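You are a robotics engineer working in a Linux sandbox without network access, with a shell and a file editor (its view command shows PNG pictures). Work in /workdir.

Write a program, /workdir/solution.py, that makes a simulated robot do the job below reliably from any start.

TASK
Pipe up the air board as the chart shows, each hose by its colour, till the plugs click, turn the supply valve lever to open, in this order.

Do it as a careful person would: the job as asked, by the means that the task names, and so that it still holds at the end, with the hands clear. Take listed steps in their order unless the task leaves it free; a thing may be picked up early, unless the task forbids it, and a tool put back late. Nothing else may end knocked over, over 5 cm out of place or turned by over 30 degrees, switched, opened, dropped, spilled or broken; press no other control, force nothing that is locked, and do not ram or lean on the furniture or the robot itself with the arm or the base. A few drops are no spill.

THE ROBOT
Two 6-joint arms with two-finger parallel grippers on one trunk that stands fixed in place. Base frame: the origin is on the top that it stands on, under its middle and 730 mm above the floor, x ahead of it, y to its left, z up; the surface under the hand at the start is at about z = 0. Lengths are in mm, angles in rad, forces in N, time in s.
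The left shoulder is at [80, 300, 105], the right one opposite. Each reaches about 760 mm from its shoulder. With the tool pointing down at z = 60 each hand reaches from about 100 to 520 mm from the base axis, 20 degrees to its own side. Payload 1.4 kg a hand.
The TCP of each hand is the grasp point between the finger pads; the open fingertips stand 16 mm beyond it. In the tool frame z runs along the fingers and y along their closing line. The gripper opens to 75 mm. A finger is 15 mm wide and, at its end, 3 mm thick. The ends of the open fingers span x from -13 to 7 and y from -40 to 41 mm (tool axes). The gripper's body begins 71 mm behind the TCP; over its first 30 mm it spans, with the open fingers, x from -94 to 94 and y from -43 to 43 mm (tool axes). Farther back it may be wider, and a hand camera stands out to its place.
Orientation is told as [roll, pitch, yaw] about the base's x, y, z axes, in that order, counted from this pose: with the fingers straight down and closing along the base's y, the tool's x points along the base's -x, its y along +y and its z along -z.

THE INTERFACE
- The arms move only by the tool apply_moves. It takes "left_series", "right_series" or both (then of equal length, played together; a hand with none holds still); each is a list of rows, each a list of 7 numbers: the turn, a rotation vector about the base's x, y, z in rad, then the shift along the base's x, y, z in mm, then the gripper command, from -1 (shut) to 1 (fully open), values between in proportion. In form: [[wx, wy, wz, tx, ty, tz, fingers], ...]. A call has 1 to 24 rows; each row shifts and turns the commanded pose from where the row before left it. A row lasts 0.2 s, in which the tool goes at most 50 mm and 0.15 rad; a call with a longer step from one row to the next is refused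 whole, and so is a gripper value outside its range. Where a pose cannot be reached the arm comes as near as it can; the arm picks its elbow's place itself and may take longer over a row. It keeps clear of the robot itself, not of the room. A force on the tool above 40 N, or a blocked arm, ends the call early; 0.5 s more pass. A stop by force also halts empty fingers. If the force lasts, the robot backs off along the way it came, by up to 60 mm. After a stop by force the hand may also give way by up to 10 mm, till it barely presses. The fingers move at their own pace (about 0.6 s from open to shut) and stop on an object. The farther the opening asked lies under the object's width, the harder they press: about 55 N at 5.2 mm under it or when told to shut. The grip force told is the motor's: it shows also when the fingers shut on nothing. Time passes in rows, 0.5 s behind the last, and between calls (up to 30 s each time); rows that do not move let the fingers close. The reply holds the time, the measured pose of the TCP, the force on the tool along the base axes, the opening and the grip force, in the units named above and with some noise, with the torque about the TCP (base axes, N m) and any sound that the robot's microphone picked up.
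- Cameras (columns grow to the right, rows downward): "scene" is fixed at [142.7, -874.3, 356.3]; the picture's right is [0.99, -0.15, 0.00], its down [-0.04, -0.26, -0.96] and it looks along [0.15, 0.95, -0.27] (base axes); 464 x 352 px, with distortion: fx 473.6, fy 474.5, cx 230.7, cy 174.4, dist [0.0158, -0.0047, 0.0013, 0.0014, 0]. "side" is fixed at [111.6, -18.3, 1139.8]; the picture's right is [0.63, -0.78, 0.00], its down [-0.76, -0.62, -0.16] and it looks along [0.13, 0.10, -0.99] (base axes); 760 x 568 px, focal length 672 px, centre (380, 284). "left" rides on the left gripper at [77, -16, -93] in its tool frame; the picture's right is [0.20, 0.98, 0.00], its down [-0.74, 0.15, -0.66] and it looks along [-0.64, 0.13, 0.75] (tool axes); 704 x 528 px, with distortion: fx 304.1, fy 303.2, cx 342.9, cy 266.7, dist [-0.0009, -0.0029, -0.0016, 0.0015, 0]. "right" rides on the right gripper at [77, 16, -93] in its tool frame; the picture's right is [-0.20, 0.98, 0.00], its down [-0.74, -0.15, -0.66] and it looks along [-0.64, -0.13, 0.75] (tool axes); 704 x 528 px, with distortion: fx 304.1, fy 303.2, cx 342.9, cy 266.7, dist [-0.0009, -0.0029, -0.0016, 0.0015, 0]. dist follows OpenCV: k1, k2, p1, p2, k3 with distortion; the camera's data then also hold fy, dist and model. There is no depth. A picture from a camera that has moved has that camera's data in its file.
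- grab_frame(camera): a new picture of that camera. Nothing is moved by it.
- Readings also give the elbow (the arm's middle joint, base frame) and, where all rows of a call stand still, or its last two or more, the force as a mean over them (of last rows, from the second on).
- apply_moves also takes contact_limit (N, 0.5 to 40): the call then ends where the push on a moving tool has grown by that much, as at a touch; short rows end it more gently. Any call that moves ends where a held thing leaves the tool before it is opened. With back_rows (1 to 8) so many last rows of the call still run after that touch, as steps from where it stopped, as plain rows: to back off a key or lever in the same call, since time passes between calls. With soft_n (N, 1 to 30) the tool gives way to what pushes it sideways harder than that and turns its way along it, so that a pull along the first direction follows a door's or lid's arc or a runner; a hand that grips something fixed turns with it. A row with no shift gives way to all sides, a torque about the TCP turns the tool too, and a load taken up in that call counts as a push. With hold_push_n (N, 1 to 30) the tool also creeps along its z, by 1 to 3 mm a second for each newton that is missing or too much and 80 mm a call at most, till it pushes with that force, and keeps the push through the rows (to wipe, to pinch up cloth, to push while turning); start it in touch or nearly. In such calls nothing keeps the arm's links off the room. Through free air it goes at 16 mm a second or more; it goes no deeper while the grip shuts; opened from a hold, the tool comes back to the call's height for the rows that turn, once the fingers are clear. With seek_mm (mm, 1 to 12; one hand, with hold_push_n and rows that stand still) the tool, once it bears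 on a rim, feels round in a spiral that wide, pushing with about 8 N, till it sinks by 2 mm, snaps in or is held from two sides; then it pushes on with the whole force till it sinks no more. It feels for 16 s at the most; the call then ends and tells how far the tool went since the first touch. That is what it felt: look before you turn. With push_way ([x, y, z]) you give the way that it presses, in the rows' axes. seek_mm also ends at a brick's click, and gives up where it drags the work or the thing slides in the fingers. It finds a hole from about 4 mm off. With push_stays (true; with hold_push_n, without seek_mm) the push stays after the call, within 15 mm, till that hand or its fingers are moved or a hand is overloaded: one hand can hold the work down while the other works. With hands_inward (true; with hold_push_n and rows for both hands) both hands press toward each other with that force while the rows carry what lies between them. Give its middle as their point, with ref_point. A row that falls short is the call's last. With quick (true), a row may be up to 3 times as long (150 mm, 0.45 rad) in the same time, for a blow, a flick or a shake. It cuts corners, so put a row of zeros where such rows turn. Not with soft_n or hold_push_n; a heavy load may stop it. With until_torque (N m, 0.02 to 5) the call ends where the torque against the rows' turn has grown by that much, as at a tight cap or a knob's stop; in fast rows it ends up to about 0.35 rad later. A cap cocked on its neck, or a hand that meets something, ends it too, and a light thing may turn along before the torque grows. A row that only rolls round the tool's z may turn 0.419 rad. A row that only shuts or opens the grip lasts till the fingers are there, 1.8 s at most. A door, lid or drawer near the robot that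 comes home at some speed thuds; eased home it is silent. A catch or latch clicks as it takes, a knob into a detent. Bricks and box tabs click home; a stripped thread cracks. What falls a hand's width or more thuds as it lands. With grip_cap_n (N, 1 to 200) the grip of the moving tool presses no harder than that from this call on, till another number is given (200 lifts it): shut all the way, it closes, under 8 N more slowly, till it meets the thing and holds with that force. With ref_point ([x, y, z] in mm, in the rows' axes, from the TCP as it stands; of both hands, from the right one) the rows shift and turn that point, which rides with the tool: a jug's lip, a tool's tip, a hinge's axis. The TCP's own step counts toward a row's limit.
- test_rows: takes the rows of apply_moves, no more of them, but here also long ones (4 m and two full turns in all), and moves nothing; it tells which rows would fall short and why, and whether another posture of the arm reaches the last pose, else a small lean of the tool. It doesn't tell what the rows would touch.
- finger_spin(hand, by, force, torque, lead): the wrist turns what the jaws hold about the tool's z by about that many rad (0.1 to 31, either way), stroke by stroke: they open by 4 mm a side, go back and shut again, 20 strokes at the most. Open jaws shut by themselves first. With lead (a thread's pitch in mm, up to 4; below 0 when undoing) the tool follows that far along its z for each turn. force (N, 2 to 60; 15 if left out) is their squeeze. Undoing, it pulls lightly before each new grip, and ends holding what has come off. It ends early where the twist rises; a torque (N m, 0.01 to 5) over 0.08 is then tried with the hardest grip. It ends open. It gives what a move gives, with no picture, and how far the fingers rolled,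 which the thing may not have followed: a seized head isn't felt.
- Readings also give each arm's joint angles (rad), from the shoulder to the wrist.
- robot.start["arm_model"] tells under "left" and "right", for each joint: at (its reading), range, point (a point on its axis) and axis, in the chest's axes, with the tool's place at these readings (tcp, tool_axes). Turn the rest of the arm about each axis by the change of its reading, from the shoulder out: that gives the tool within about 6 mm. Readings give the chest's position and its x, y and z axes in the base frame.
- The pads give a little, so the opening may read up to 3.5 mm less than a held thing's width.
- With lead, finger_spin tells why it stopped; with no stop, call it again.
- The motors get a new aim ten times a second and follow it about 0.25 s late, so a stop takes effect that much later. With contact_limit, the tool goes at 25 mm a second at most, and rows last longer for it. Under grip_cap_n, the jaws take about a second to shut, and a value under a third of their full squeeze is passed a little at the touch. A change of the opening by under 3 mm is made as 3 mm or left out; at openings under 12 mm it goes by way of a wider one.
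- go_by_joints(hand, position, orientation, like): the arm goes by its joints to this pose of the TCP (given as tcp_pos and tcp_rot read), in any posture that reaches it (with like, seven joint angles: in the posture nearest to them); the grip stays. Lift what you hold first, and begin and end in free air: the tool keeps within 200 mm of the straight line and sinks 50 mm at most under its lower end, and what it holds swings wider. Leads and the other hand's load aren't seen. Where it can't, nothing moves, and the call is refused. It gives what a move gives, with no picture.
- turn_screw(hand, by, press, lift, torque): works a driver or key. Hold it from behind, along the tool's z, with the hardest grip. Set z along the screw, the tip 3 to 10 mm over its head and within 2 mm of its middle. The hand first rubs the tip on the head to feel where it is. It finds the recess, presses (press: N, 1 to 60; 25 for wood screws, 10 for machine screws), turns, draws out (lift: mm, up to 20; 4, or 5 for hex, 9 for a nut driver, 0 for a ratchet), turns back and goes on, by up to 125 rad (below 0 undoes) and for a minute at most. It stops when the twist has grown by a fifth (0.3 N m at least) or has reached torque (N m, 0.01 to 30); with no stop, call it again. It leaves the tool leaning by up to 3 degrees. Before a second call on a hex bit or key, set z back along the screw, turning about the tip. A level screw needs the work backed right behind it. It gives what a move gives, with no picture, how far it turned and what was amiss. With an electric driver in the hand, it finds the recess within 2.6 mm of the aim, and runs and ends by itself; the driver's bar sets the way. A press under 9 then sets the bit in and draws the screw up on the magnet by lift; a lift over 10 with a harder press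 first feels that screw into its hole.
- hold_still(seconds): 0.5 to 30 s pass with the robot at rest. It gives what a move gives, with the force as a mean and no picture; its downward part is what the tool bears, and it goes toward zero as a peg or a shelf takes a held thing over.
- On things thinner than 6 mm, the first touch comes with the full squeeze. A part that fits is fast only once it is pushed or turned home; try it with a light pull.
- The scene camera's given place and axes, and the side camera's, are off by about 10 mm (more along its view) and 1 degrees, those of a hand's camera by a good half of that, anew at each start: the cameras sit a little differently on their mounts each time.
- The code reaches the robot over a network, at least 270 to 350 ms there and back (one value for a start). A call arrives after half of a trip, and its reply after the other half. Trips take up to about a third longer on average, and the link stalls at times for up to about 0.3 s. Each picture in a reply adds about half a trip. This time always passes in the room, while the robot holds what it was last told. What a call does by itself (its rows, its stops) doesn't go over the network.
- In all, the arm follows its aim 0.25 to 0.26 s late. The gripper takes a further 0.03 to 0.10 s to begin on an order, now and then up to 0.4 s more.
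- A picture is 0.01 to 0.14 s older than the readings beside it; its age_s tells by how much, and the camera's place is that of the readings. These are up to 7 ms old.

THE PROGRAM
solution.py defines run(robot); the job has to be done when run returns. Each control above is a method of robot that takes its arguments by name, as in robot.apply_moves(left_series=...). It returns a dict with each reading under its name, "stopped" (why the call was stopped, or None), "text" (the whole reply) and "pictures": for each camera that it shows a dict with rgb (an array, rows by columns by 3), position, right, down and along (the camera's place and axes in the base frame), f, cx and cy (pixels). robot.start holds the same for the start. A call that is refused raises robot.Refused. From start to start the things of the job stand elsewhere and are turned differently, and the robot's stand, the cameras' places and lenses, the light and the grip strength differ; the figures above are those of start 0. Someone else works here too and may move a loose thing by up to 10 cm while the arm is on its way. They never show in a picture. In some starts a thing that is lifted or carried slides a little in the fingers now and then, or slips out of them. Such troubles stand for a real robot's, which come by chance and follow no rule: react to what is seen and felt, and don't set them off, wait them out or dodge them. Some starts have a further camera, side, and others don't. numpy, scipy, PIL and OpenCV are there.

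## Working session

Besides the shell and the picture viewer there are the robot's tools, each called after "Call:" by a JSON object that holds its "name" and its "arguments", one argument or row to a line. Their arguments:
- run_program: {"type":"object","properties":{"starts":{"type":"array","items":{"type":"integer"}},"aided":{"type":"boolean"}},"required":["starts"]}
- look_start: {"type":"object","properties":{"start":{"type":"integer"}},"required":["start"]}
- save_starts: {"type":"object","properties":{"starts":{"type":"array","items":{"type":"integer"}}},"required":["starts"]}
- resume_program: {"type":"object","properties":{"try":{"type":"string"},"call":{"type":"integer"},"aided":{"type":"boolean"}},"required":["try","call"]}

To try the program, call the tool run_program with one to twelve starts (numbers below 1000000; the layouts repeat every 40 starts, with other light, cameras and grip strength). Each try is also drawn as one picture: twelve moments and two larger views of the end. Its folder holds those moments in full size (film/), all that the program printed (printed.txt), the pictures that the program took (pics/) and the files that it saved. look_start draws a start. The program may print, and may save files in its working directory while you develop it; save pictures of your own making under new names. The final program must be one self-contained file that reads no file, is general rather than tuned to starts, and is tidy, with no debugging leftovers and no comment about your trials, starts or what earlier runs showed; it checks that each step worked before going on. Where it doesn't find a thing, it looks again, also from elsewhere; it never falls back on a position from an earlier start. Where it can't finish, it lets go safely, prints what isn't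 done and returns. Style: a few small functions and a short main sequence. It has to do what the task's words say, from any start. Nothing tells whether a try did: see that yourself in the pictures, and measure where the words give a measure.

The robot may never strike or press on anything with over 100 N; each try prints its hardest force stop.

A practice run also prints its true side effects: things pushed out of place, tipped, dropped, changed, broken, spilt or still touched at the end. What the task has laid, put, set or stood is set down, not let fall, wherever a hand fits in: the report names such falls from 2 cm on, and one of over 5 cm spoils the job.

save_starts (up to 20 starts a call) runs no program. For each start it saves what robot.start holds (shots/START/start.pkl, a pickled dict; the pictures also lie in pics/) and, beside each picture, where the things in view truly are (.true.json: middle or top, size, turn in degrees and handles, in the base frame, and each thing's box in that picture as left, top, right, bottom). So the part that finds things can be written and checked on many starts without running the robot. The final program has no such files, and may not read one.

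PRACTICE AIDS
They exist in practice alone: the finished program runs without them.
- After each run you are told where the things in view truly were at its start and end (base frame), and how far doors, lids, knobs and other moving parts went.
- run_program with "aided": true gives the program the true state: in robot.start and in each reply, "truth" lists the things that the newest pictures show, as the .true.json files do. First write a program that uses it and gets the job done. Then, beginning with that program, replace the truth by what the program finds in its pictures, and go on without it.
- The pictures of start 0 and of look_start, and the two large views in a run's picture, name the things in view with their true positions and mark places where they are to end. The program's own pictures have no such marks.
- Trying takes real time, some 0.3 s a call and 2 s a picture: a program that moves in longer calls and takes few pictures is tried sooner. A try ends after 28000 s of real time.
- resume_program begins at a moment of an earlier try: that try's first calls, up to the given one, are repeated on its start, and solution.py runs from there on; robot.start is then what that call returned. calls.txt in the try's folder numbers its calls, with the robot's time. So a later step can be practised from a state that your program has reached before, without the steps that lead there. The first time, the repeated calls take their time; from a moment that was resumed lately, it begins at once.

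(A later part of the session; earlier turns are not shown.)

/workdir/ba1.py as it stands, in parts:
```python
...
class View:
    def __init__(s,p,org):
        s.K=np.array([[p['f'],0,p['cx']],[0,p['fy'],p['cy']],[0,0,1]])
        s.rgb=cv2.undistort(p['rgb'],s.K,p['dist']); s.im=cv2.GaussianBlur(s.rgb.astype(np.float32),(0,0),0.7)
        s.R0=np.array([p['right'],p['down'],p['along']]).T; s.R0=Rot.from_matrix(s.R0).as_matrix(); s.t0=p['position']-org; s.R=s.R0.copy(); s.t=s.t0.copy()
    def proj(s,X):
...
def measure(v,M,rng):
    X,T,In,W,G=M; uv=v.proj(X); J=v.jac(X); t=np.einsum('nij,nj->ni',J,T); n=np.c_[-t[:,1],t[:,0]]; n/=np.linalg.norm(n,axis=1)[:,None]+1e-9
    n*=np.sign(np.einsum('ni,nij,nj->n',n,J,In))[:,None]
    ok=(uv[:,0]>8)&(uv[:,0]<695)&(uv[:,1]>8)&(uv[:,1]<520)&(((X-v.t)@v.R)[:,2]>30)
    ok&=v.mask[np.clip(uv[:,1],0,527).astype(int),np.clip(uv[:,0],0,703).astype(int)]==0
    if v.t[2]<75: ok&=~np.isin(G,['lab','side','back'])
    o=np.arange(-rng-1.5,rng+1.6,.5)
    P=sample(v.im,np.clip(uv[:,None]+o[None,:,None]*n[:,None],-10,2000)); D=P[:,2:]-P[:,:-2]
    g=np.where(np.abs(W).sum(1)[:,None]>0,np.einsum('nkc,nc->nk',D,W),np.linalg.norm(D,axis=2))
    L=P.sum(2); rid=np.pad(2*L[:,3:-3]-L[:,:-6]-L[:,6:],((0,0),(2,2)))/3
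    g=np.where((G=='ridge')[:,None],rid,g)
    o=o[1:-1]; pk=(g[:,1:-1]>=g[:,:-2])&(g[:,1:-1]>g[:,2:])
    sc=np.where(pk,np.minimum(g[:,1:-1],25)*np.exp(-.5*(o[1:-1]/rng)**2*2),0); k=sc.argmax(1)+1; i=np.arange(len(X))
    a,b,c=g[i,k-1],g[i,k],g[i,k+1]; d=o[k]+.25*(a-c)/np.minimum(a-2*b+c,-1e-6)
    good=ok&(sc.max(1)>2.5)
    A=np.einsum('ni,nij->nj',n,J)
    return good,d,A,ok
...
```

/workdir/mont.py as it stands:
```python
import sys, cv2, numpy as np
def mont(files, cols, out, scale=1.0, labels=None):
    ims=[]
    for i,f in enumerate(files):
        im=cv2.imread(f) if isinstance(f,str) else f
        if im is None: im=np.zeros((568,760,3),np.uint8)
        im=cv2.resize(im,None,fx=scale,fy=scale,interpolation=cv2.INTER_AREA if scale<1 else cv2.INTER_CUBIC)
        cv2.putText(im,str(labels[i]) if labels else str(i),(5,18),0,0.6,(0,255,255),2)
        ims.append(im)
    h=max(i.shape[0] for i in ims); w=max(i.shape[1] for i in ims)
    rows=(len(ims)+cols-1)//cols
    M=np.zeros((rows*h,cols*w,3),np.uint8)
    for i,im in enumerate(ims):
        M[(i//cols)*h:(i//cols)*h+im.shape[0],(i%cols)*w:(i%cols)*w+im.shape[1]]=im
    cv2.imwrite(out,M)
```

```bash
cd /workdir; cat > core.py <<'E'
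import cv2
import numpy as np
from scipy.spatial.transform import Rotation

X, Y, Z = np.eye(3)
PORT_Y = dict(N=250, OUT=170, IN=120, S=25, T=-25, P=-120, A=-170, B=-220, UP=-305, DOWN=-425)
PORT_Z = 45.0
LABELS = ([(y, 22.05 if name in ("IN", "OUT") else 12.05, 15.35, 39.45, 64.3) for name, y in list(PORT_Y.items())[:8]]
          + [(y, half, 45.75, 61.1, 64.3) for y, half in ((250, 28.1), (145, 49.1), (0, 31.6), (-170, 52.5))]
          + [(y, 22.5, 13.3, 40.9, 61.5) for y in (-305, -425)])
BLOCKS = ((250, 31.8), (145, 52.7), (0, 59.6), (-170, 77.9), (-305, 24.3), (-425, 24.3))
SLEEVE_R, SLEEVE_HALF, STEM_R, STEM_END, NUT_END = 6.5, 11.5, 3.0, 27.5, -19.5
TIP = np.array([0.0, 0.0, 16.0])
BRIGHT, BLUISH, ANY = np.ones(3) / 3 ** 0.5, np.array([-1, 0, 1]) / 2 ** 0.5, np.zeros(3)


def unit(v):
    return v / (np.linalg.norm(v, axis=-1, keepdims=True) + 1e-9)


def turn(vector):
    return Rotation.from_rotvec(vector).as_matrix()


def turn_of(matrix):
    return Rotation.from_matrix(matrix).as_rotvec()


def tool_axes(roll=0.0, pitch=0.0, yaw=0.0):
    return Rotation.from_euler("xyz", [roll, pitch, yaw]).as_matrix() @ np.diag([-1.0, 1.0, -1.0])


def sample(image, uv):
    uv = np.clip(uv, -50, 5000).astype(np.float32)
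    return cv2.remap(image, uv[..., 0], uv[..., 1], cv2.INTER_LINEAR)


class Edges:
    def __init__(self, items):
        self.point, self.along, self.inward, self.signal, self.weight, self.ridge = (np.array(c, float) for c in zip(*items))


def board_edges():
    items = []

    def line(a, b, inward, signal, count, weight=1.0, ridge=False):
        a, b = np.array(a, float), np.array(b, float)
        items.extend((a + (b - a) * (i + 1) / (count + 1), unit(b - a), inward, signal, weight, ridge) for i in range(count))

    for y in PORT_Y.values():
        for radius, signal in ((7.05, BLUISH), (3.13, -BRIGHT)):
            for angle in np.arange(12) * np.pi / 6:
                out = np.cos(angle) * Y + np.sin(angle) * Z
                items.append((np.array([0, y, PORT_Z]) + radius * out, np.cross(X, out), -out, signal, 0.7, False))
    for y, half, front, back, z in LABELS:
        for x, side in ((front, 1), (back, -1)):
            line((x, y - half, z), (x, y + half, z), side * X, BRIGHT, int(half / 2.5))
            line((front, y - side * half, z), (back, y - side * half, z), side * Y, BRIGHT, 4)
    for y, half in BLOCKS:
        for side in (1, -1):
            line((13.2, y - side * half, 8), (13.2, y - side * half, 60), side * Y, ANY, 6, 0.3)
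    line((11.5, -480, 6.9), (11.5, 295, 6.9), X, BRIGHT, 80, 0.3, True)
    return Edges(items)


BOARD = board_edges()


class View:
    def __init__(self, picture):
        self.focal = np.array([picture["f"], picture.get("fy", picture["f"])])
        self.centre = np.array([picture["cx"], picture["cy"]])
        lens = np.array([[self.focal[0], 0, self.centre[0]], [0, self.focal[1], self.centre[1]], [0, 0, 1]])
        self.rgb = cv2.undistort(picture["rgb"], lens, np.array(picture.get("dist", np.zeros(5)), float))
        self.image = cv2.GaussianBlur(self.rgb.astype(np.float32), (0, 0), 0.7)
        self.clear = np.zeros(self.rgb.shape[:2], np.uint8)
        self.clear[6:-6, 6:-6] = 1
        self.axes = Rotation.from_matrix(np.array([picture[k] for k in ("right", "down", "along")]).T).as_matrix()
        self.place = np.array(picture["position"], float)

    def project(self, points):
        local = (points - self.place) @ self.axes
        return local[..., :2] / np.maximum(local[..., 2:], 1.0) * self.focal + self.centre

    def ray(self, uv):
        flat = (np.asarray(uv) - self.centre) / self.focal
        return unit(np.concatenate([flat, np.ones_like(flat[..., :1])], -1) @ self.axes.T)

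    def sees(self, points):
        ahead = (points - self.place) @ self.axes[:, 2] > 25
        uv = self.project(points)
        return ahead & (sample(self.clear, uv.reshape(-1, uv.shape[-2], 2)).reshape(ahead.shape) > 0)

    def normals(self, edges):
        local = (edges.point - self.place) @ self.axes
        depth = np.maximum(local[:, 2], 1.0)[:, None, None]
        slope = np.concatenate([np.tile(np.eye(2), (len(local), 1, 1)), -local[:, :2, None] / depth], 2)
        slope = (slope / depth * self.focal[:, None]) @ self.axes.T
        normal = unit(np.einsum("nij,nj->ni", slope, edges.along)[:, ::-1] * [-1, 1])
        pull = np.einsum("ni,nij->nj", normal, slope)
        sign = np.sign((pull * edges.inward).sum(1))[:, None]
        return normal * sign, pull * sign

    def find_edges(self, edges, reach):
        normal, pull = self.normals(edges)
        steps = np.arange(-reach - 2, reach + 2.1, 0.5)
        profile = sample(self.image, self.project(edges.point)[:, None] + steps[None, :, None] * normal[:, None])
        rise = profile[:, 4:-2] - profile[:, 2:-4]
        strength = np.where(edges.signal.any(1)[:, None], np.einsum("nkc,nc->nk", rise, edges.signal), np.linalg.norm(rise, axis=2))
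        bump = (2 * profile[:, 3:-3] - profile[:, :-6] - profile[:, 6:]).mean(2)
        strength = np.where(edges.ridge[:, None] > 0, bump, strength)
        before, at, after = strength[:, :-2], strength[:, 1:-1], strength[:, 2:]
        steps = steps[4:-4]
        score = np.where((at >= before) & (at > after) & (at > 2.0), np.minimum(at, 25) * np.exp(-(steps / reach) ** 2), 0)
        pick = np.arange(len(score)), score.argmax(1)
        shift = steps[pick[1]] + 0.25 * (before[pick] - after[pick]) / np.minimum(before[pick] - 2 * at[pick] + after[pick], -1e-6)
        seen = self.sees(edges.point)
        return shift, pull, edges.weight * (seen & (score.max(1) > 0)), edges.weight * seen


def robust_step(slope, shift, weight, reach, stiffness, offset):
    step = np.zeros(slope.shape[1])
    for _ in range(6):
        w = weight / (1 + ((shift - slope @ step) / (reach / 4)) ** 2) ** 2 / (reach / 2) ** 2
        step = np.linalg.solve(slope.T @ (slope * w[:, None]) + stiffness, slope.T @ (w * shift) - stiffness @ offset)
    return step


def rough_align(view, reach, rolls, dollies):
    image = cv2.GaussianBlur(view.image, (0, 0), 1.5)
    rise_u, rise_v = cv2.Sobel(image, -1, 1, 0) / 8, cv2.Sobel(image, -1, 0, 1) / 8
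    rise_u, rise_v = rise_u * view.clear[..., None], rise_v * view.clear[..., None]
    shifts = np.mgrid[-reach:reach + 1:2, -reach:reach + 1:2].reshape(2, -1).T
    axes, place, best = view.axes, view.place, (0.0, view.axes, view.place)
    for roll in rolls:
        for dolly in dollies:
            view.axes, view.place = axes @ turn(roll * Z), place + dolly * axes[:, 2]
            use = view.sees(BOARD.point) & (BOARD.weight > 0.5)
            if use.sum() < 10:
                continue
            uv, normal = view.project(BOARD.point[use]), view.normals(BOARD)[0][use]
            spots = uv[:, None] + shifts[None]
            rise = sample(rise_u, spots) * normal[:, 0, None, None] + sample(rise_v, spots) * normal[:, 1, None, None]
            score = np.clip(np.einsum("nkc,nc->nk", rise, BOARD.signal[use]), -6, 6).sum(0)
            if score.max() > best[0]:
                middle = uv.mean(0)
                swing = np.cross(view.ray(middle + shifts[score.argmax()]), view.ray(middle))
                best = score.max(), turn(swing) @ view.axes, view.place
    _, view.axes, view.place = best


def fit_camera(view, axes, place, spread, reaches):
    stiffness = np.diag(np.repeat(spread, 3) ** -2.0)
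    for reach in reaches:
        shift, pull, found, seen = view.find_edges(BOARD, reach)
        slope = np.c_[np.cross(pull, BOARD.point - view.place), -pull]
        step = robust_step(slope, shift, found, reach, stiffness, np.r_[turn_of(view.axes @ axes.T), view.place - place])
        view.axes, view.place = turn(step[:3]) @ view.axes, view.place + step[3:]
    return found[np.abs(shift - slope @ step) < 0.8].sum(), seen.sum()


def find_fingertips(views, axes, place):
    """views: fingers open; axes, place: the camera in the tool frame."""
    view = views[0]
    image = np.max([v.image.max(2) / np.median(v.image.max(2)) for v in views], axis=0)
    rays = []
    for side in (1, -1):
        ends = np.array([[2, side * 39, 16], [2, side * 43, -10]])
        local = (ends - place) @ axes
        tip, root = local[:, :2] / local[:, 2:] * view.focal + view.centre
        out = unit(tip - root)
        across = out[::-1] * [-1, 1]
        a, b = np.mgrid[-45:40:0.25, -45:45:0.25]
        patch = sample(image, tip + a[..., None] * out + b[..., None] * across)
        dark = np.percentile(patch[:20], 8)
        level = (dark + np.median(patch[-60:])) / 2
        _, label = cv2.connectedComponents(cv2.morphologyEx((patch < level).astype(np.uint8), cv2.MORPH_OPEN, np.ones((9, 9))))
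        finger = label == np.bincount(label[0], label[0] > 0).argmax()
        end = a[finger].max()
        cap = finger & (a > end - 4)
        uv = tip + a[cap].mean() * out + b[cap].mean() * across
        rays.append(unit(axes @ np.r_[(uv - view.centre) / view.focal, 1]))
    return rays
E
cat > t_tip.py <<'E'
from core import *
import pickle
L=pickle.load(open('runs/004_start0/log.pkl','rb'))
def mount(h,r,v):
    R=tool_axes(*r[h+'_tcp_rot']); return R.T@v.axes, R.T@(v.place-r[h+'_tcp_pos'])
for h,ids in(('left',range(0,6)),('right',range(25,31))):
    for i in ids:
        _,r,f=L[i]; v=View(f['pictures'][h]); A,p=mount(h,r,v)
        if i==ids[0]:
            print(A.round(4),p.round(1))
            a,b=find_fingertips([v],A,p)
            s=np.linalg.lstsq(np.c_[a,-b],np.array([0,78,0]),rcond=None); print(s[0],s[1],p+(a*s[0][0]+b*s[0][1])/2, (A.T@a)[:2]/(A.T@a)[2]*v.focal+v.centre,(A.T@b)[:2]/(A.T@b)[2]*v.focal+v.centre)
for i in range(40):
    d=pickle.load(open(f'shots/{i}/start.pkl','rb')); o=[]
    for h in('left','right'):
        v=View(d['pictures'][h]); A,p=mount(h,d,v); o.append((p.round(1),np.degrees(turn_of(A)).round(1),v.focal,v.centre,d['pictures'][h]['dist'][0]))
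    if i<6: print(o)
E
python3 t_tip.py; python3 -c "
from mont import *
mont([cv2.imread(f'shots/{i}/pics/000_{h}.png')[100:400,100:600] for i in range(12) for h in ('left','right')],6,'v/a.png',0.65)"
```

```text
[[ 2.040e-01 -7.388e-01 -6.424e-01]
 [ 9.790e-01  1.537e-01  1.340e-01]
 [-3.000e-04 -6.562e-01  7.546e-01]] [ 77.6 -14.9 -93. ]
[137.57082043 129.55516185] [1.11806178] [10.16986585 -1.1302417  14.65723181] [430.0265696  238.51807185] [246.42824279 203.45967007]
[[-2.016e-01 -7.389e-01 -6.429e-01]
 [ 9.795e-01 -1.517e-01 -1.327e-01]
 [ 5.000e-04 -6.565e-01  7.543e-01]] [ 77.3  17.3 -92.8]
[142.57755847 150.32350544] [0.0067047] [-0.96366988  2.79243481 23.81175081] [432.4686895  216.21668227] [266.34665089 244.65670634]
[(array([ 77.4, -14.6, -93.1]), array([-34.2, -27.9,  74.6]), array([304.1, 303.2]), array([342.9, 266.7]), np.float64(-0.0009)), (array([ 77.5,  17.4, -92.6]), array([-29.5, -36.2,  96.7]), array([304.1, 303.2]), array([342.9, 266.7]), np.float64(-0.0009))]
[(array([ 77.5, -17.6, -92.9]), array([-34.5, -28. ,  74.6]), array([304.1, 303.2]), array([342.9, 266.7]), np.float64(-0.0009)), (array([ 77.8,  14.9, -92.5]), array([-29.6, -36.3,  96.7]), array([304.1, 303.2]), array([342.9, 266.7]), np.float64(-0.0009))]
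[(array([ 76. , -15.6, -93.4]), array([-34.3, -28. ,  74.7]), array([304.1, 303.2]), array([342.9, 266.7]), np.float64(-0.0009)), (array([ 75.6,  16.2, -92.7]), array([-29.5, -36.2,  96.7]), array([304.1, 303.2]), array([342.9, 266.7]), np.float64(-0.0009))]
[(array([ 78.3, -15.7, -93.2]), array([-34.3, -28. ,  74.9]), array([304.1, 303.2]), array([342.9, 266.7]), np.float64(-0.0009)), (array([ 78.4,  16.4, -92.6]), array([-29.5, -36.2,  97. ]), array([304.1, 303.2]), array([342.9, 266.7]), np.float64(-0.0009))]
[(array([ 77.9, -17.2, -93.2]), array([-34.3, -28. ,  74.8]), array([304.1, 303.2]), array([342.9, 266.7]), np.float64(-0.0009)), (array([ 78.1,  14.8, -92.4]), array([-29.4, -36.3,  96.9]), array([304.1, 303.2]), array([342.9, 266.7]), np.float64(-0.0009))]
[(array([ 76.1, -15.8, -93.2]), array([-34.5, -28.1,  74.7]), array([304.1, 303.2]), array([342.9, 266.7]), np.float64(-0.0009)), (array([ 76. ,  15.7, -92.7]), array([-29.6, -36.3,  96.8]), array([304.1, 303.2]), array([342.9, 266.7]), np.float64(-0.0009))]
```

View /workdir/v/a.png

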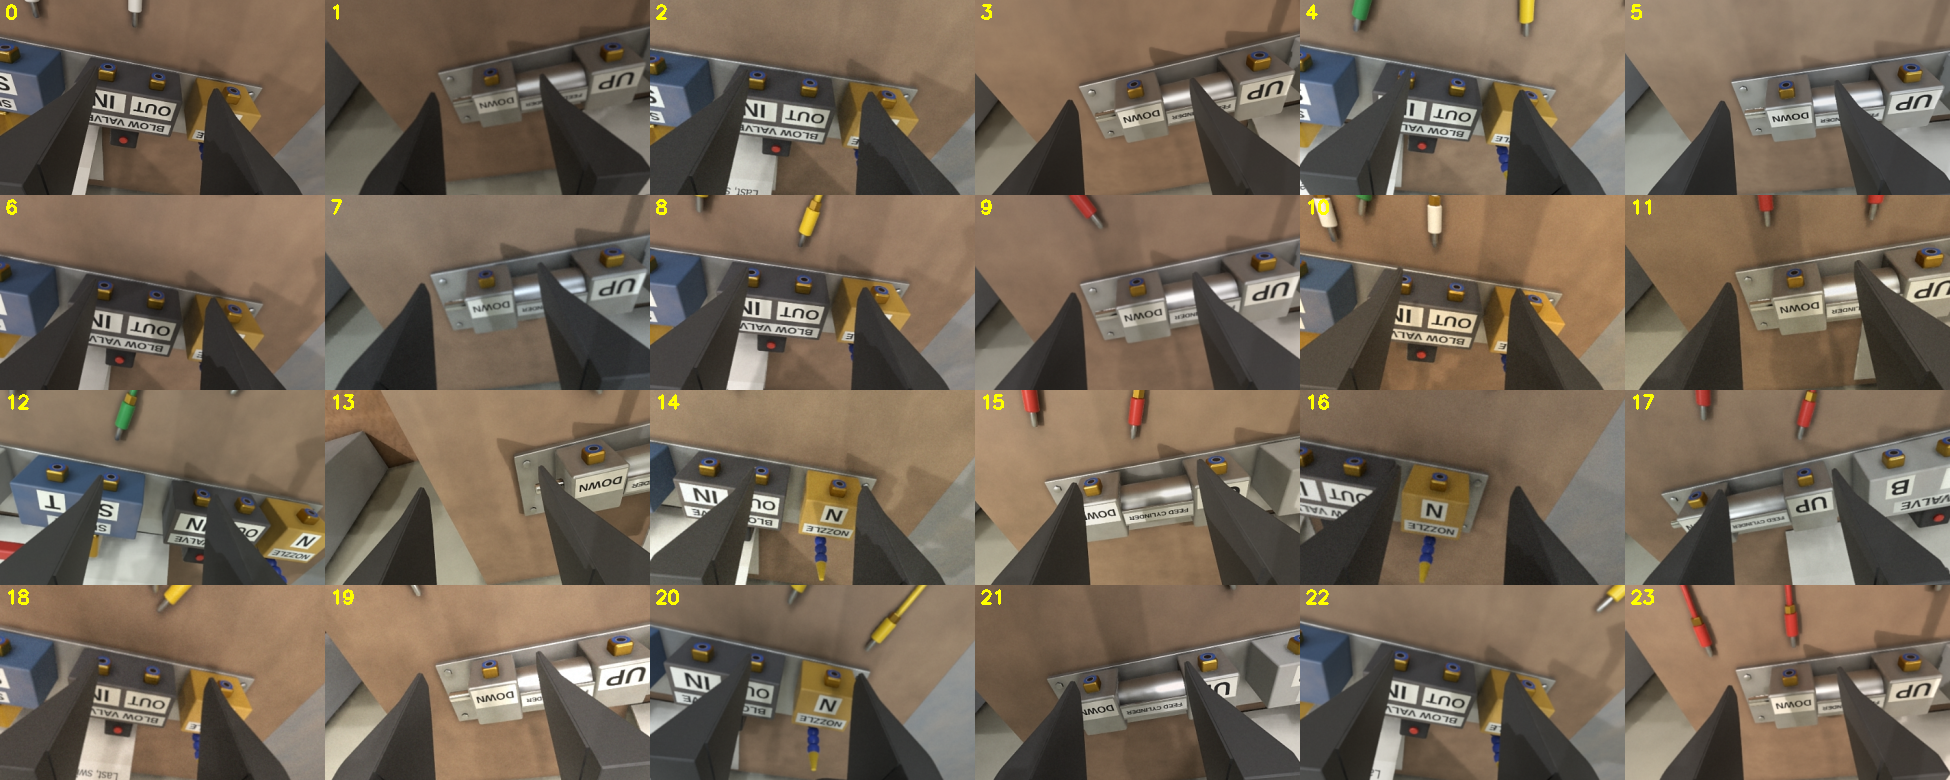

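```bash
cd /workdir; cat >> core.py <<'E'


def plug_edges(centre, way, eye):
    items = []
    up = eye - centre - way * ((eye - centre) @ way)
    distance, up = np.linalg.norm(up), unit(up)
    side = np.cross(way, up)
    slant = lambda s: ((centre + s * way - eye) @ way) / distance
    hidden = (SLEEVE_R - STEM_R) * max(slant(SLEEVE_HALF), 0)

    def flank(radius, places, weight):
        for sign in (1, -1):
            out = sign * side * np.sqrt(1 - (radius / distance) ** 2) + up * radius / distance
            items.extend((centre + s * way + radius * out, way, -out, ANY, weight, False) for s in places)

    def rim(radius, s, angles, inward, weight):
        for angle in angles:
            out = np.cos(angle) * up + np.sin(angle) * side
            items.append((centre + s * way + radius * out, np.cross(way, out), inward, ANY, weight, False))

    flank(SLEEVE_R, np.linspace(-9.5, 9.5, 8), 1.0)
    flank(STEM_R, np.linspace(min(SLEEVE_HALF + hidden + 1.5, 23), 25, 4), 0.5)
    flank(3.0, np.linspace(-30, -24, 3), 0.3)
    for sign in (1, -1):
        away = sign * slant(sign * SLEEVE_HALF) > -0.1
        angles = np.linspace(-1.1, 1.1, 9) if away else (1.7, 1.9, -1.7, -1.9)
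        rim(SLEEVE_R - 0.2, sign * SLEEVE_HALF, angles, -sign * way, 1.0)
    if slant(-SLEEVE_HALF) > 0.1:
        rim(5.0, -SLEEVE_HALF, np.linspace(-0.7, 0.7, 5), way, 0.6)
        rim(3.0, NUT_END, np.linspace(-0.7, 0.7, 3), way, 0.5)
    rim(2.2, STEM_END, (-0.5, 0, 0.5), -way, 0.5)
    return Edges(items)


def fit_plug(view, centre, way, stiffness, reaches):
    offset = np.zeros(6)
    for reach in reaches:
        edges = plug_edges(centre, way, view.place)
        shift, pull, found, seen = view.find_edges(edges, reach)
        slope = np.c_[pull, np.cross(edges.point - centre, pull)]
        step = robust_step(slope, shift, found, reach, stiffness, offset)
        centre, way, offset = centre + step[:3], turn(step[3:]) @ way, offset + step
    return centre, way, found[np.abs(shift - slope @ step) < 1.0].sum() / max(seen.sum(), 1)


class Arm:
    def __init__(self, robot, name, origin):
        self.robot, self.name, self.origin = robot, name, origin
        self.reply = robot.start
        self.opening = 75.0
        self.error_turn, self.error_shift = np.eye(3), np.zeros(3)
        view = View(robot.start["pictures"][name])
        axes = tool_axes(*self.read("tcp_rot"))
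        self.camera_axes, self.camera_place = axes.T @ view.axes, axes.T @ (view.place - self.read("tcp_pos")) - TIP

    def read(self, what):
        return np.array(self.reply[f"{self.name}_{what}"])

    @property
    def axes(self):
        return self.error_turn @ tool_axes(*self.read("tcp_rot"))

    @property
    def tip(self):
        return self.read("tcp_pos") + tool_axes(*self.read("tcp_rot")) @ TIP - self.origin + self.error_shift

    def send(self, steps, **options):
        rows = [[*map(float, step), 2 * self.opening / 75 - 1] for step in steps]
        self.reply = self.robot.apply_moves(**{self.name + "_series": rows}, **options)
        return self.reply

    def move(self, tip=None, axes=None, pace=30.0, rest=1, **options):
        tip, axes = self.tip if tip is None else tip, self.axes if axes is None else axes
        swing, shift = turn_of(axes @ self.axes.T), tip - self.tip - (axes - self.axes) @ TIP
        count = min(int(max(np.linalg.norm(shift) / pace, np.linalg.norm(swing) / 0.12)) + 1, 22)
        return self.send([np.r_[swing, shift] / count] * count + [np.zeros(6)] * rest, **options)

    def shoot(self):
        view = View(self.robot.grab_frame(camera=self.name)["pictures"][self.name])
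        view.axes, view.place = self.axes @ self.camera_axes, self.tip + self.axes @ self.camera_place
        half = self.read("width") / 2
        for side in (1, -1):
            corners = [(x, side * (half + y), z) for x, y, z in ((3, -0.5, 0.7), (3, 3, 0.7), (-2, -0.5, 0), (-16, -0.5, -60), (24, -0.5, -66), (24, 30, -66), (-16, 30, -60))]
            hull = cv2.convexHull(view.project(self.tip + np.array(corners) @ self.axes.T).astype(np.int32))
            cv2.fillConvexPoly(view.clear, hull, 0)
        return view

    def look(self, wide=False):
        view = self.shoot()
        axes, place = view.axes, view.place
        if wide:
            rough_align(view, 46, np.radians(np.arange(-4.5, 5, 1.5)), (-10, 0, 10))
        else:
            rough_align(view, 16, np.radians((-1.5, 0, 1.5)), (0,))
        view.score = fit_camera(view, axes, place, (0.06, 10) if wide else (0.025, 4), (8, 6, 4, 3, 2, 2) if wide else (6, 4, 3, 2, 2))
        if view.score[0] > 25 and view.score[0] > 0.45 * view.score[1]:
            true_axes = view.axes @ self.camera_axes.T
            self.error_shift = self.error_shift + view.place - true_axes @ self.camera_place - self.tip
            self.error_turn = true_axes @ self.axes.T @ self.error_turn
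        else:
            view.axes, view.place = axes, place
        return view

    def calibrate(self, views):
        a, b = find_fingertips(views, self.camera_axes, self.camera_place + TIP)
        far = np.linalg.lstsq(np.c_[a, -b], 78.0 * Y, rcond=None)[0]
        self.camera_place = np.array([2.0, 0, -0.5]) - (a * far[0] + b * far[1]) / 2
E
cat > dev.py <<'E'
import core, cv2, pickle, numpy as np
from core import *
np.set_printoptions(precision=2,suppress=True,linewidth=200)
N=[0]
def show(view,tag,plugs=(),board=True):
    im=cv2.resize(view.rgb[:,:,::-1],None,fx=2,fy=2,interpolation=cv2.INTER_CUBIC)
    cs,_=cv2.findContours(cv2.resize(view.clear,None,fx=2,fy=2),cv2.RETR_LIST,cv2.CHAIN_APPROX_SIMPLE); cv2.drawContours(im,cs,-1,(255,128,0),1)
    for E in ([core.BOARD] if board else [])+[core.plug_edges(c,w,view.place) for c,w in plugs]:
        d,_,f,s=view.find_edges(E,2)
        for p,a,b,e in zip(view.project(E.point)*2+.5,f,s,d):
            if b>0: cv2.circle(im,(int(p[0]*4),int(p[1]*4)),5,(0,255,0) if a>0 and abs(e)<1 else (0,0,255),-1,cv2.LINE_AA,2)
    N[0]+=1; cv2.imwrite(f'd{N[0]:03d}_{tag}.jpg',im)
def st(a,tag=''):
    r=a.reply
    extra=[l for l in r['text'].split('\n') if not l.startswith(('left_','right_','time','chest','left joints','right joints'))]
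    print(tag,'t',r['time'],'tip',a.tip,'rpy',np.degrees(Rotation.from_matrix(a.axes@tool_axes().T).as_euler('xyz')),'err',a.error_shift,np.degrees(turn_of(a.error_turn)),'F',r.get(a.name+'_mean force',a.read('contact_force')),'w',a.read('width'),a.read('finger_force'),r['stopped'] or '',extra or '')
E
cat > solution.py <<'E'
import sys; sys.path.insert(0,'/workdir')
from dev import *
def run(robot):
    org=np.array([428,130,0.])
    a=Arm(robot,'left',org)
    vs=[]
    for p in ([-160,200,110],[-150,120,100]):
        a.move(np.array(p,float),tool_axes(0,-0.1,0)); vs.append(a.shoot())
    a.calibrate(vs); print(a.camera_place)
    v=a.look(True); st(a,'wide'); show(v,'wide')
    way=np.array([np.cos(.105),np.sin(.105),0]); c=np.array([374,265,6.5])-org-4*way
    R=tool_axes(0,-0.3,.105)
    a.opening=32
    a.move(c+[0,0,45],R); v=a.look(); st(a,'above')
    S=np.diag([.01,.01,4,1000,1000,10])
    c,way,q=fit_plug(v,c,way,S,(6,4,3,2,2)); print(c,way,q); show(v,'above',[(c,way)])
    a.move(c+[0,0,12],R,pace=15); v=a.look(); st(a,'near')
    c,way,q=fit_plug(v,c,way,S,(6,4,3,2,2)); print(c,way,q); show(v,'near',[(c,way)])
    a.move(c+[0,0,-4],R,pace=6); v=a.look(); st(a,'down'); show(v,'down',[(c,way)])
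    for k in range(2):
        a.send([[0,0,0,0,0,-2]],contact_limit=4); v=a.look(); st(a,'down')
    a.opening=0; a.send([np.zeros(6)]*3); v=a.look(); st(a,'shut')
    c,way,q=fit_plug(v,c,way,S,(6,4,3,2,2)); print(c,way,q); show(v,'shut',[(c,way)])
    hc,hw=a.axes.T@(c-a.tip),a.axes.T@way; print('in hand',hc,hw)
    def inhand(tag):
        v=a.look(); st(a,tag)
        T=np.kron(np.eye(2),a.axes); S=T@np.diag([.1,1,.1,10,30,30])@T.T
        c,way,q=fit_plug(v,a.tip+a.axes@hc,a.axes@hw,S,(5,3,2,2)); print('    hand',a.axes.T@(c-a.tip),a.axes.T@way,round(q,2),'stem tip',c+way*STEM_END,'way',way); show(v,tag,[(c,way)])
        return c,way
    a.move(a.tip+[-10,0,45]); inhand('lift')
    port=np.array([0,170,45.])
    for k in range(3):
        w=a.axes@hw; R=turn(np.cross(w,X))@a.axes
        a.move(port-X*(STEM_END+12)-R@hc,R,pace=15); inhand('pre')
    for d in (Y,-Y,Z,-Z):
        for k in range(5):
            a.send([np.r_[0,0,0,d*1.0]]); 
            if k==4: inhand('step')
            else: st(a,'step')
    pickle.dump(dict(a.__dict__,robot=None,hc=hc,hw=hw),open('state.pkl','wb'))
E
```

```text
(no output)
```

Call:
{"name": "run_program", "arguments": {
  "starts": [0],
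  "aided": true
}}

```text
start 0: the program ran to its end; ended at 54 s after 49 calls; force stops 0; side effects: air white hose a is still touched; picture: runs/005_start0/film.png
truly, at the start (base frame, mm): yellow air hose middle [176.0, 254.0, 5.0]; yellow hose plug middle [288.0, 287.0, 7.0], turned -98.0 degrees; yellow hose plug middle [263.0, 182.0, 7.0], turned -103.0 degrees; white air hose middle [279.0, 204.0, 4.0]; white hose plug middle [374.0, 265.0, 7.0], turned -84.0 degrees; white hose plug middle [385.0, 166.0, 7.0], turned -83.0 degrees; green air hose middle [267.0, 16.0, 4.0]; green hose plug middle [361.0, 76.0, 7.0], turned -85.0 degrees; green hose plug middle [373.0, -24.0, 7.0], turned -84.0 degrees; blue air hose middle [186.0, 4.0, 8.0]; blue hose plug middle [294.0, -2.0, 7.0], turned -120.0 degrees; blue hose plug middle [258.0, -82.0, 7.0], turned -115.0 degrees; red air hose middle [244.0, -99.0, 4.0]; red hose plug middle [356.0, -116.0, 7.0], turned -125.0 degrees; red hose plug middle [299.0, -198.0, 7.0], turned -125.0 degrees; supply valve lever middle [516.0, 83.0, 81.0], turned to 0.0 degrees (shut 0.0, open 90.0)
truly, at the end (base frame, mm): yellow air hose middle [186.0, 262.0, 6.0]; yellow hose plug middle [288.0, 287.0, 7.0], turned -100.0 degrees; yellow hose plug middle [285.0, 240.0, 7.0], turned -77.0 degrees; white air hose middle [298.0, 237.0, 17.0]; white hose plug middle [394.0, 303.0, 48.0], turned -90.0 degrees; white hose plug middle [398.0, 164.0, 7.0], turned -99.0 degrees; green air hose middle [267.0, 16.0, 4.0]; green hose plug middle [361.0, 76.0, 7.0], turned -85.0 degrees; green hose plug middle [373.0, -24.0, 7.0], turned -84.0 degrees; blue air hose middle [186.0, 4.0, 8.0]; blue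 hose plug middle [294.0, -2.0, 7.0], turned -120.0 degrees; blue hose plug middle [258.0, -82.0, 7.0], turned -115.0 degrees; red air hose middle [244.0, -99.0, 4.0]; red hose plug middle [356.0, -116.0, 7.0], turned -125.0 degrees; red hose plug middle [299.0, -198.0, 7.0], turned -125.0 degrees; supply valve lever middle [516.0, 83.0, 81.0], turned to 0.0 degrees (shut 0.0, open 90.0)
truly, parts that move: supply valve lever turns from 0 (shut) to 90 (open) degrees: 0 at the start, 0 to 0 on the way, 0 at the end
.85 173.98  45.79] way [1. 0. 0.]
step t 36.2 tip [-37.93 173.94  40.6 ] rpy [  0.65 -16.28   0.16] err [-2.56 -0.81 -0.67] [-0.76  0.22 -0.75] F [-3.4  0.4 -1.6] w 11.9 55.1  
step t 37.3 tip [-37.83 173.64  40.7 ] rpy [  0.65 -16.28   0.16] err [-2.56 -0.81 -0.67] [-0.76  0.22 -0.75] F [-2.2 -0.4 -1.4] w 11.9 55.0  
step t 38.4 tip [-37.62 173.04  40.7 ] rpy [  0.64 -16.28   0.04] err [-2.56 -0.81 -0.67] [-0.76  0.22 -0.75] F [-1.6  0.3 -0.5] w 11.9 54.9  
step t 39.5 tip [-37.52 172.61  40.8 ] rpy [  0.59 -16.28  -0.02] err [-2.56 -0.81 -0.67] [-0.76  0.22 -0.75] F [-1.1  0.8 -0.9] w 11.9 55.1  
step t 40.7 tip [-37.75 173.93  40.71] rpy [  0.66 -16.22   0.18] err [-2.79  0.7  -0.75] [-0.69  0.27 -0.54] F [-1.8  0.6 -0.6] w 11.9 54.8  
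    hand [-0.68  0.02 -5.34] [-0.96 -0.01  0.27] 0.89 stem tip [-11.09 173.8   46.21] way [ 1.   -0.    0.01]
step t 42.5 tip [-37.98 173.94  40.8 ] rpy [  0.71 -16.11   0.18] err [-2.79  0.7  -0.75] [-0.69  0.27 -0.54] F [-2.8  0.3 -0.8] w 11.9 55.1  
step t 43.6 tip [-38.7  173.54  40.6 ] rpy [  0.71 -16.05   0.18] err [-2.79  0.7  -0.75] [-0.69  0.27 -0.54] F [-2.3 -0.6 -1.2] w 11.9 55.3  
step t 44.7 tip [-37.78 173.74  42.3 ] rpy [  0.71 -16.11   0.18] err [-2.79  0.7  -0.75] [-0.69  0.27 -0.54] F [-2.6  1.4 -1.3] w 11.9 55.0  
step t 45.8 tip [-37.9  173.63  42.3 ] rpy [  0.71 -16.05   0.07] err [-2.79  0.7  -0.75] [-0.69  0.27 -0.54] F [-1.3  0.7 -0.7] w 11.9 54.4  
step t 46.9 tip [-38.64 173.76  42.43] rpy [  0.6  -15.95   0.12] err [-2.7   0.94 -0.71] [-0.74  0.26 -0.49] F [-1.4  0.5 -1.6] w 11.9 54.8  
    hand [-0.68  0.04 -5.32] [-0.96 -0.01  0.28] 0.82 stem tip [-11.94 173.7   47.6 ] way [ 1. -0. -0.]
step t 48.6 tip [-38.44 173.66  42.53] rpy [  0.6  -15.95   0.12] err [-2.7   0.94 -0.71] [-0.74  0.26 -0.49] F [-1.7  0.9 -1.2] w 11.9 55.4  
step t 49.8 tip [-38.44 173.56  42.53] rpy [  0.6  -15.95   0.12] err [-2.7   0.94 -0.71] [-0.74  0.26 -0.49] F [-1.4  0.5 -1.2] w 11.9 55.0  
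step t 50.9 tip [-38.44 173.56  42.43] rpy [  0.6  -15.95   0.12] err [-2.7   0.94 -0.71] [-0.74  0.26 -0.49] F [-0.9  0.   0.7] w 11.9 55.6  
step t 52.1 tip [-38.34 173.76  42.43] rpy [  0.6  -15.95   0.12] err [-2.7   0.94 -0.71] [-0.74  0.26 -0.49] F [-1.   0.  -1.1] w 11.9 55.5  
step t 53.2 tip [-36.79 173.22  42.42] rpy [  0.5  -16.32   0.08] err [-2.99  0.41 -1.06] [-0.78  0.4  -0.66] F [2.9 0.  1.5] w 11.9 55.2  
    hand [-0.85  0.03 -5.11] [-0.96 -0.01  0.27] 0.82 stem tip [ -9.91 173.11  47.79] way [ 1.   -0.    0.01]
```

```bash
cd /workdir; head -36 runs/005_start0/printed.txt; cat > m.py <<'E'
import sys,glob
from mont import *
# usage: m.py run cols scale crop ids...
run=glob.glob(f'runs/{int(sys.argv[1]):03d}_*')[0]; cols=int(sys.argv[2]); sc=float(sys.argv[3]); crop=sys.argv[4]
fs=[glob.glob(f'{run}/d{int(i):03d}_*')[0] for i in sys.argv[5:]]
ims=[cv2.imread(f) for f in fs]
if crop=='c': ims=[i[200:760,400:1000] for i in ims]
elif crop=='t': ims=[i[:760] for i in ims]
mont(ims,cols,'v/a.png',sc,[f.split('/')[-1][1:-4] for f in fs])
E
python3 m.py 5 3 1 c 2 3 4 7 8 11
```

```text
[  69.32  -13.53 -108.1 ]
wide t 4.3 tip [-154.77  119.81  101.43] rpy [-1.7  -5.84 -1.01] err [-2.79  0.39  0.43] [-0.78  0.36 -0.4 ] F [0.7 0.9 0.8] w 75.1 0.0  
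above t 8.3 tip [-59.6  131.24  50.33] rpy [  0.08 -16.9    5.31] err [-3.21 -1.28 -0.69] [-0.72  0.33 -0.91] F [-1.7 -0.1  0.6] w 32.3 0.0  
[-57.37 134.93   6.57] [0.99 0.1  0.01] 0.9485294117647058
near t 10.7 tip [-54.01 134.8   20.56] rpy [  0.15 -17.43   5.91] err [-2.96 -1.13 -0.72] [-0.77  0.37 -1.02] F [0.3 0.1 1.5] w 32.3 0.1  
[-57.27 135.08   6.65] [0.99 0.1  0.01] 0.9264705882352942
down t 13.4 tip [-56.51 135.29   2.16] rpy [  0.04 -17.42   6.2 ] err [-2.96 -1.13 -0.72] [-0.77  0.37 -1.02] F [ 1.  -0.3  2.1] w 32.3 0.1  
down t 15.5 tip [-56.61 135.39   1.56] rpy [  0.04 -17.42   6.2 ] err [-2.96 -1.13 -0.72] [-0.77  0.37 -1.02] F [ 1.5 -0.4  1. ] w 32.3 0.2 stopped in row 1 (left hand): the force on the tool changed by as much as was asked; the commanded pose now lies on the row's line, as far along as the tool got ["stopped in row 1 (left hand): the force on the tool changed by as much as was asked; the commanded pose now lies on the row's line, as far along as the tool got"]
down t 17.3 tip [-56.71 135.67   1.36] rpy [ -0.07 -17.42   6.31] err [-2.96 -1.13 -0.72] [-0.77  0.37 -1.02] F [ 0.5 -0.5  1. ] w 32.3 0.2  
shut t 19.6 tip [-56.61 135.67   1.46] rpy [ -0.07 -17.42   6.37] err [-2.96 -1.13 -0.72] [-0.77  0.37 -1.02] F [-0.68, -0.89, 1.0] w 11.9 54.7  
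[-57.51 135.63   6.68] [0.99 0.11 0.02] 0.8524590163934425
in hand [-0.71  0.05 -5.26] [-0.96 -0.    0.28]
lift t 21.7 tip [-70.54 137.61  37.66] rpy [  0.24 -16.22   6.41] err [-2.74 -0.52 -1.21] [-0.75  0.31 -0.9 ] F [ 0.  -0.6 -2.1] w 11.9 54.9  
    hand [-0.5   0.06 -5.5 ] [-0.96 -0.01  0.28] 0.76 stem tip [-44.25 140.49  42.94] way [ 0.99  0.11 -0.01]
pre t 24.3 tip [-37.73 170.24  46.47] rpy [  0.68 -17.72   0.83] err [-2.66 -0.8  -0.71] [-0.78  0.25 -0.85] F [-2.9 -0.7 -0.9] w 11.9 55.1  
    hand [-0.8  -0.02 -5.23] [-0.96 -0.01  0.28] 0.82 stem tip [-11.07 170.45  52.49] way [1.   0.01 0.03]
pre t 26.2 tip [-38.66 169.83  38.67] rpy [  0.55 -16.21   0.2 ] err [-2.49 -0.72 -0.88] [-0.79  0.23 -0.84] F [-3.5  0.2 -1.2] w 11.9 55.0  
    hand [-0.91  0.02 -5.04] [-0.96 -0.01  0.27] 0.89 stem tip [-11.7  169.77  43.96] way [ 1.   -0.    0.01]
pre t 28.4 tip [-37.95 170.01  40.27] rpy [  0.62 -16.3    0.15] err [-2.58 -0.74 -0.79] [-0.78  0.19 -0.76] F [-1.8 -0.3 -1.2] w 11.9 55.8  
    hand [-0.85 -0.01 -5.17] [-0.96 -0.01  0.28] 0.82 stem tip [-11.08 169.92  45.59] way [ 1. -0.  0.]
step t 30.1 tip [-37.85 170.31  40.27] rpy [  0.62 -16.3    0.15] err [-2.58 -0.74 -0.79] [-0.78  0.19 -0.76] F [-3.2 -1.3 -1.2] w 11.9 55.5  
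step t 31.2 tip [-37.55 171.91  40.17] rpy [  0.62 -16.3    0.15] err [-2.58 -0.74 -0.79] [-0.78  0.19 -0.76] F [-2.7 -1.7 -1.4] w 11.9 54.4  
step t 32.3 tip [-37.45 172.21  40.17] rpy [  0.62 -16.3    0.15] err [-2.58 -0.74 -0.79] [-0.78  0.19 -0.76] F [-3.  -1.1 -1.1] w 11.9 55.4  
step t 33.4 tip [-37.55 173.81  40.47] rpy [  0.62 -16.3    0.15] err [-2.58 -0.74 -0.79] [-0.78  0.19 -0.76] F [-1.3  0.4 -1.2] w 11.9 55.4  
step t 34.5 tip [-37.63 174.04  40.5 ] rpy [  0.65 -16.28   0.16] err [-2.56 -0.81 -0.67] [-0.76  0.22 -0.75] F [-0.9 -0.7 -0.8] w 11.9 54.7  
    hand [-0.78 -0.02 -5.26] [-0.96 -0.01  0.28] 0.85 stem tip [-10.85 173.98  45.79] way [1. 0. 0.]
step t 36.2 tip [-37.93 173.94  40.6 ] rpy [  0.65 -16.28   0.16] err [-2.56 -0.81 -0.67] [-0.76  0.22 -0.75] F [-3.4  0.4 -1.6] w 11.9 55.1  
step t 37.3 tip [-37.83 173.64  40.7 ] rpy [  0.65 -16.28   0.16] err [-2.56 -0.81 -0.67] [-0.76  0.22 -0.75] F [-2.2 -0.4 -1.4] w 11.9 55.0  
step t 38.4 tip [-37.62 173.04  40.7 ] rpy [  0.64 -16.28   0.04] err [-2.56 -0.81 -0.67] [-0.76  0.22 -0.75] F [-1.6  0.3 -0.5] w 11.9 54.9  
step t 39.5 tip [-37.52 172.61  40.8 ] rpy [  0.59 -16.28  -0.02] err [-2.56 -0.81 -0.67] [-0.76  0.22 -0.75] F [-1.1  0.8 -0.9] w 11.9 55.1  
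step t 40.7 tip [-37.75 173.93  40.71] rpy [  0.66 -16.22   0.18] err [-2.79  0.7  -0.75] [-0.69  0.27 -0.54] F [-1.8  0.6 -0.6] w 11.9 54.8  
    hand [-0.68  0.02 -5.34] [-0.96 -0.01  0.27] 0.89 stem tip [-11.09 173.8   46.21] way [ 1.   -0.    0.01]
step t 42.5 tip [-37.98 173.94  40.8 ] rpy [  0.71 -16.11   0.18] err [-2.79  0.7  -0.75] [-0.69  0.27 -0.54] F [-2.8  0.3 -0.8] w 11.9 55.1  
step t 43.6 tip [-38.7  173.54  40.6 ] rpy [  0.71 -16.05   0.18] err [-2.79  0.7  -0.75] [-0.69  0.27 -0.54] F [-2.3 -0.6 -1.2] w 11.9 55.3  
step t 44.7 tip [-37.78 173.74  42.3 ] rpy [  0.71 -16.11   0.18] err [-2.79  0.7  -0.75] [-0.69  0.27 -0.54] F [-2.6  1.4 -1.3] w 11.9 55.0  
step t 45.8 tip [-37.9  173.63  42.3 ] rpy [  0.71 -16.05   0.07] err [-2.79  0.7  -0.75] [-0.69  0.27 -0.54] F [-1.3  0.7 -0.7] w 11.9 54.4  
```

View /workdir/v/a.png

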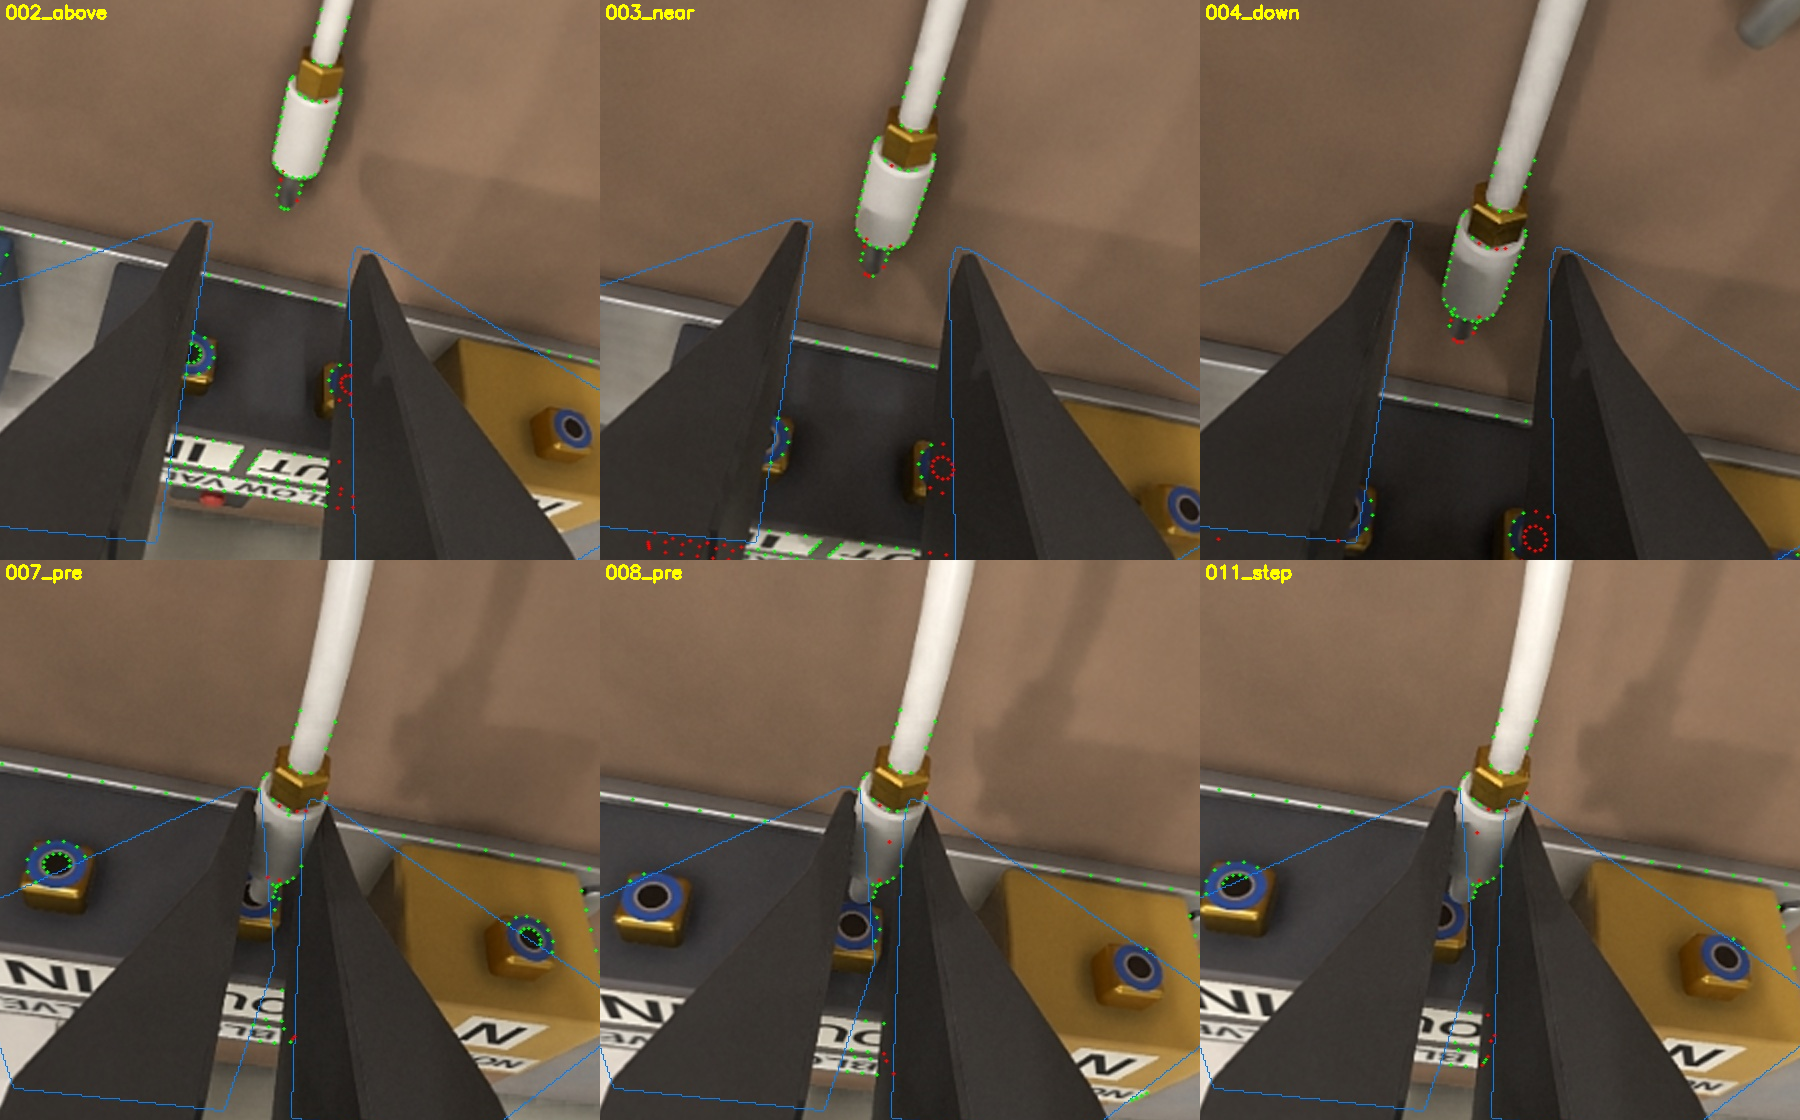

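```bash
cd /workdir; cat > fing.py <<'E'
from dev import *
from mont import mont
from scipy.optimize import minimize
L=pickle.load(open('runs/004_start0/log.pkl','rb'))
class Rb: start=pickle.load(open('shots/0/start.pkl','rb'))
D=[]
for h,ids in(('left',[0,1,2,3,4,5,23,24,13]),('right',list(range(25,31))+[36,31])):
    a=Arm(Rb,h,np.zeros(3)); a.calibrate([View(L[ids[0]][2]['pictures'][h])])
    for i in ids:
        v=View(L[i][2]['pictures'][h]); v.axes,v.place=a.camera_axes,a.camera_place
        m=((v.image.max(2)<(78 if h=='left' else 58))&(np.ptp(v.image,axis=2)<14)).astype(np.uint8); m=cv2.morphologyEx(m,cv2.MORPH_OPEN,np.ones((3,3)))
        D.append((v,L[i][1][h+'_width'],m))
def mask(v,w,p):
    S=p.reshape(-1,5); M=np.zeros((528,704),np.uint8)
    for side in(1,-1):
        R=[[(x,side*(w/2+y),z) for x,y in((a,0),(b,0),(b,t),(c,t))] for z,a,b,c,t in S]
        for r0,r1 in zip(R,R[1:]):
            cv2.fillConvexPoly(M,cv2.convexHull((v.project(np.array(r0+r1))*16).astype(np.int32)),1,8,4)
    return M
p=np.array([[0,-2,2,-2,2.5],[-17,-7,6,-5,6],[-50,-14,13,-8,20],[-72,-18,16,-10,30.]]).ravel()
def cost(p): return sum(np.abs(mask(v,w,p)[180:420].astype(int)-m[180:420]).sum() for v,w,m in D)
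best=cost(p); rng=np.random.default_rng(0)
for it in range(5000):
    q=p+rng.normal(size=20)*(rng.random(20)<.15)*np.repeat([.4,1,2,3],5)*(1 if it<3000 else .4); c=cost(q)
    if c<best: best,p=c,q
print(best,p.reshape(-1,5).round(1))
ims=[]
for v,w,m in [D[i] for i in (0,2,4,5,9,11,13,14)]:
    im=v.rgb[:,:,::-1].copy(); cv2.drawContours(im,cv2.findContours(mask(v,w,p),cv2.RETR_LIST,1)[0],-1,(0,255,0),1); ims.append(im[170:])
mont(ims,3,'v/a.png',.9)
E
time python3 fing.py
```

```text
124003 [[ -3.   -0.6   3.6   1.6   2.8]
 [-15.5 -16.7   3.2 -13.2   2.7]
 [-47.9 -39.1   2.2 -17.   16.5]
 [-75.4 -52.5   3.3 -34.5  25.8]]
real	0m49.952s
user	0m49.938s
sys	0m0.264s
```

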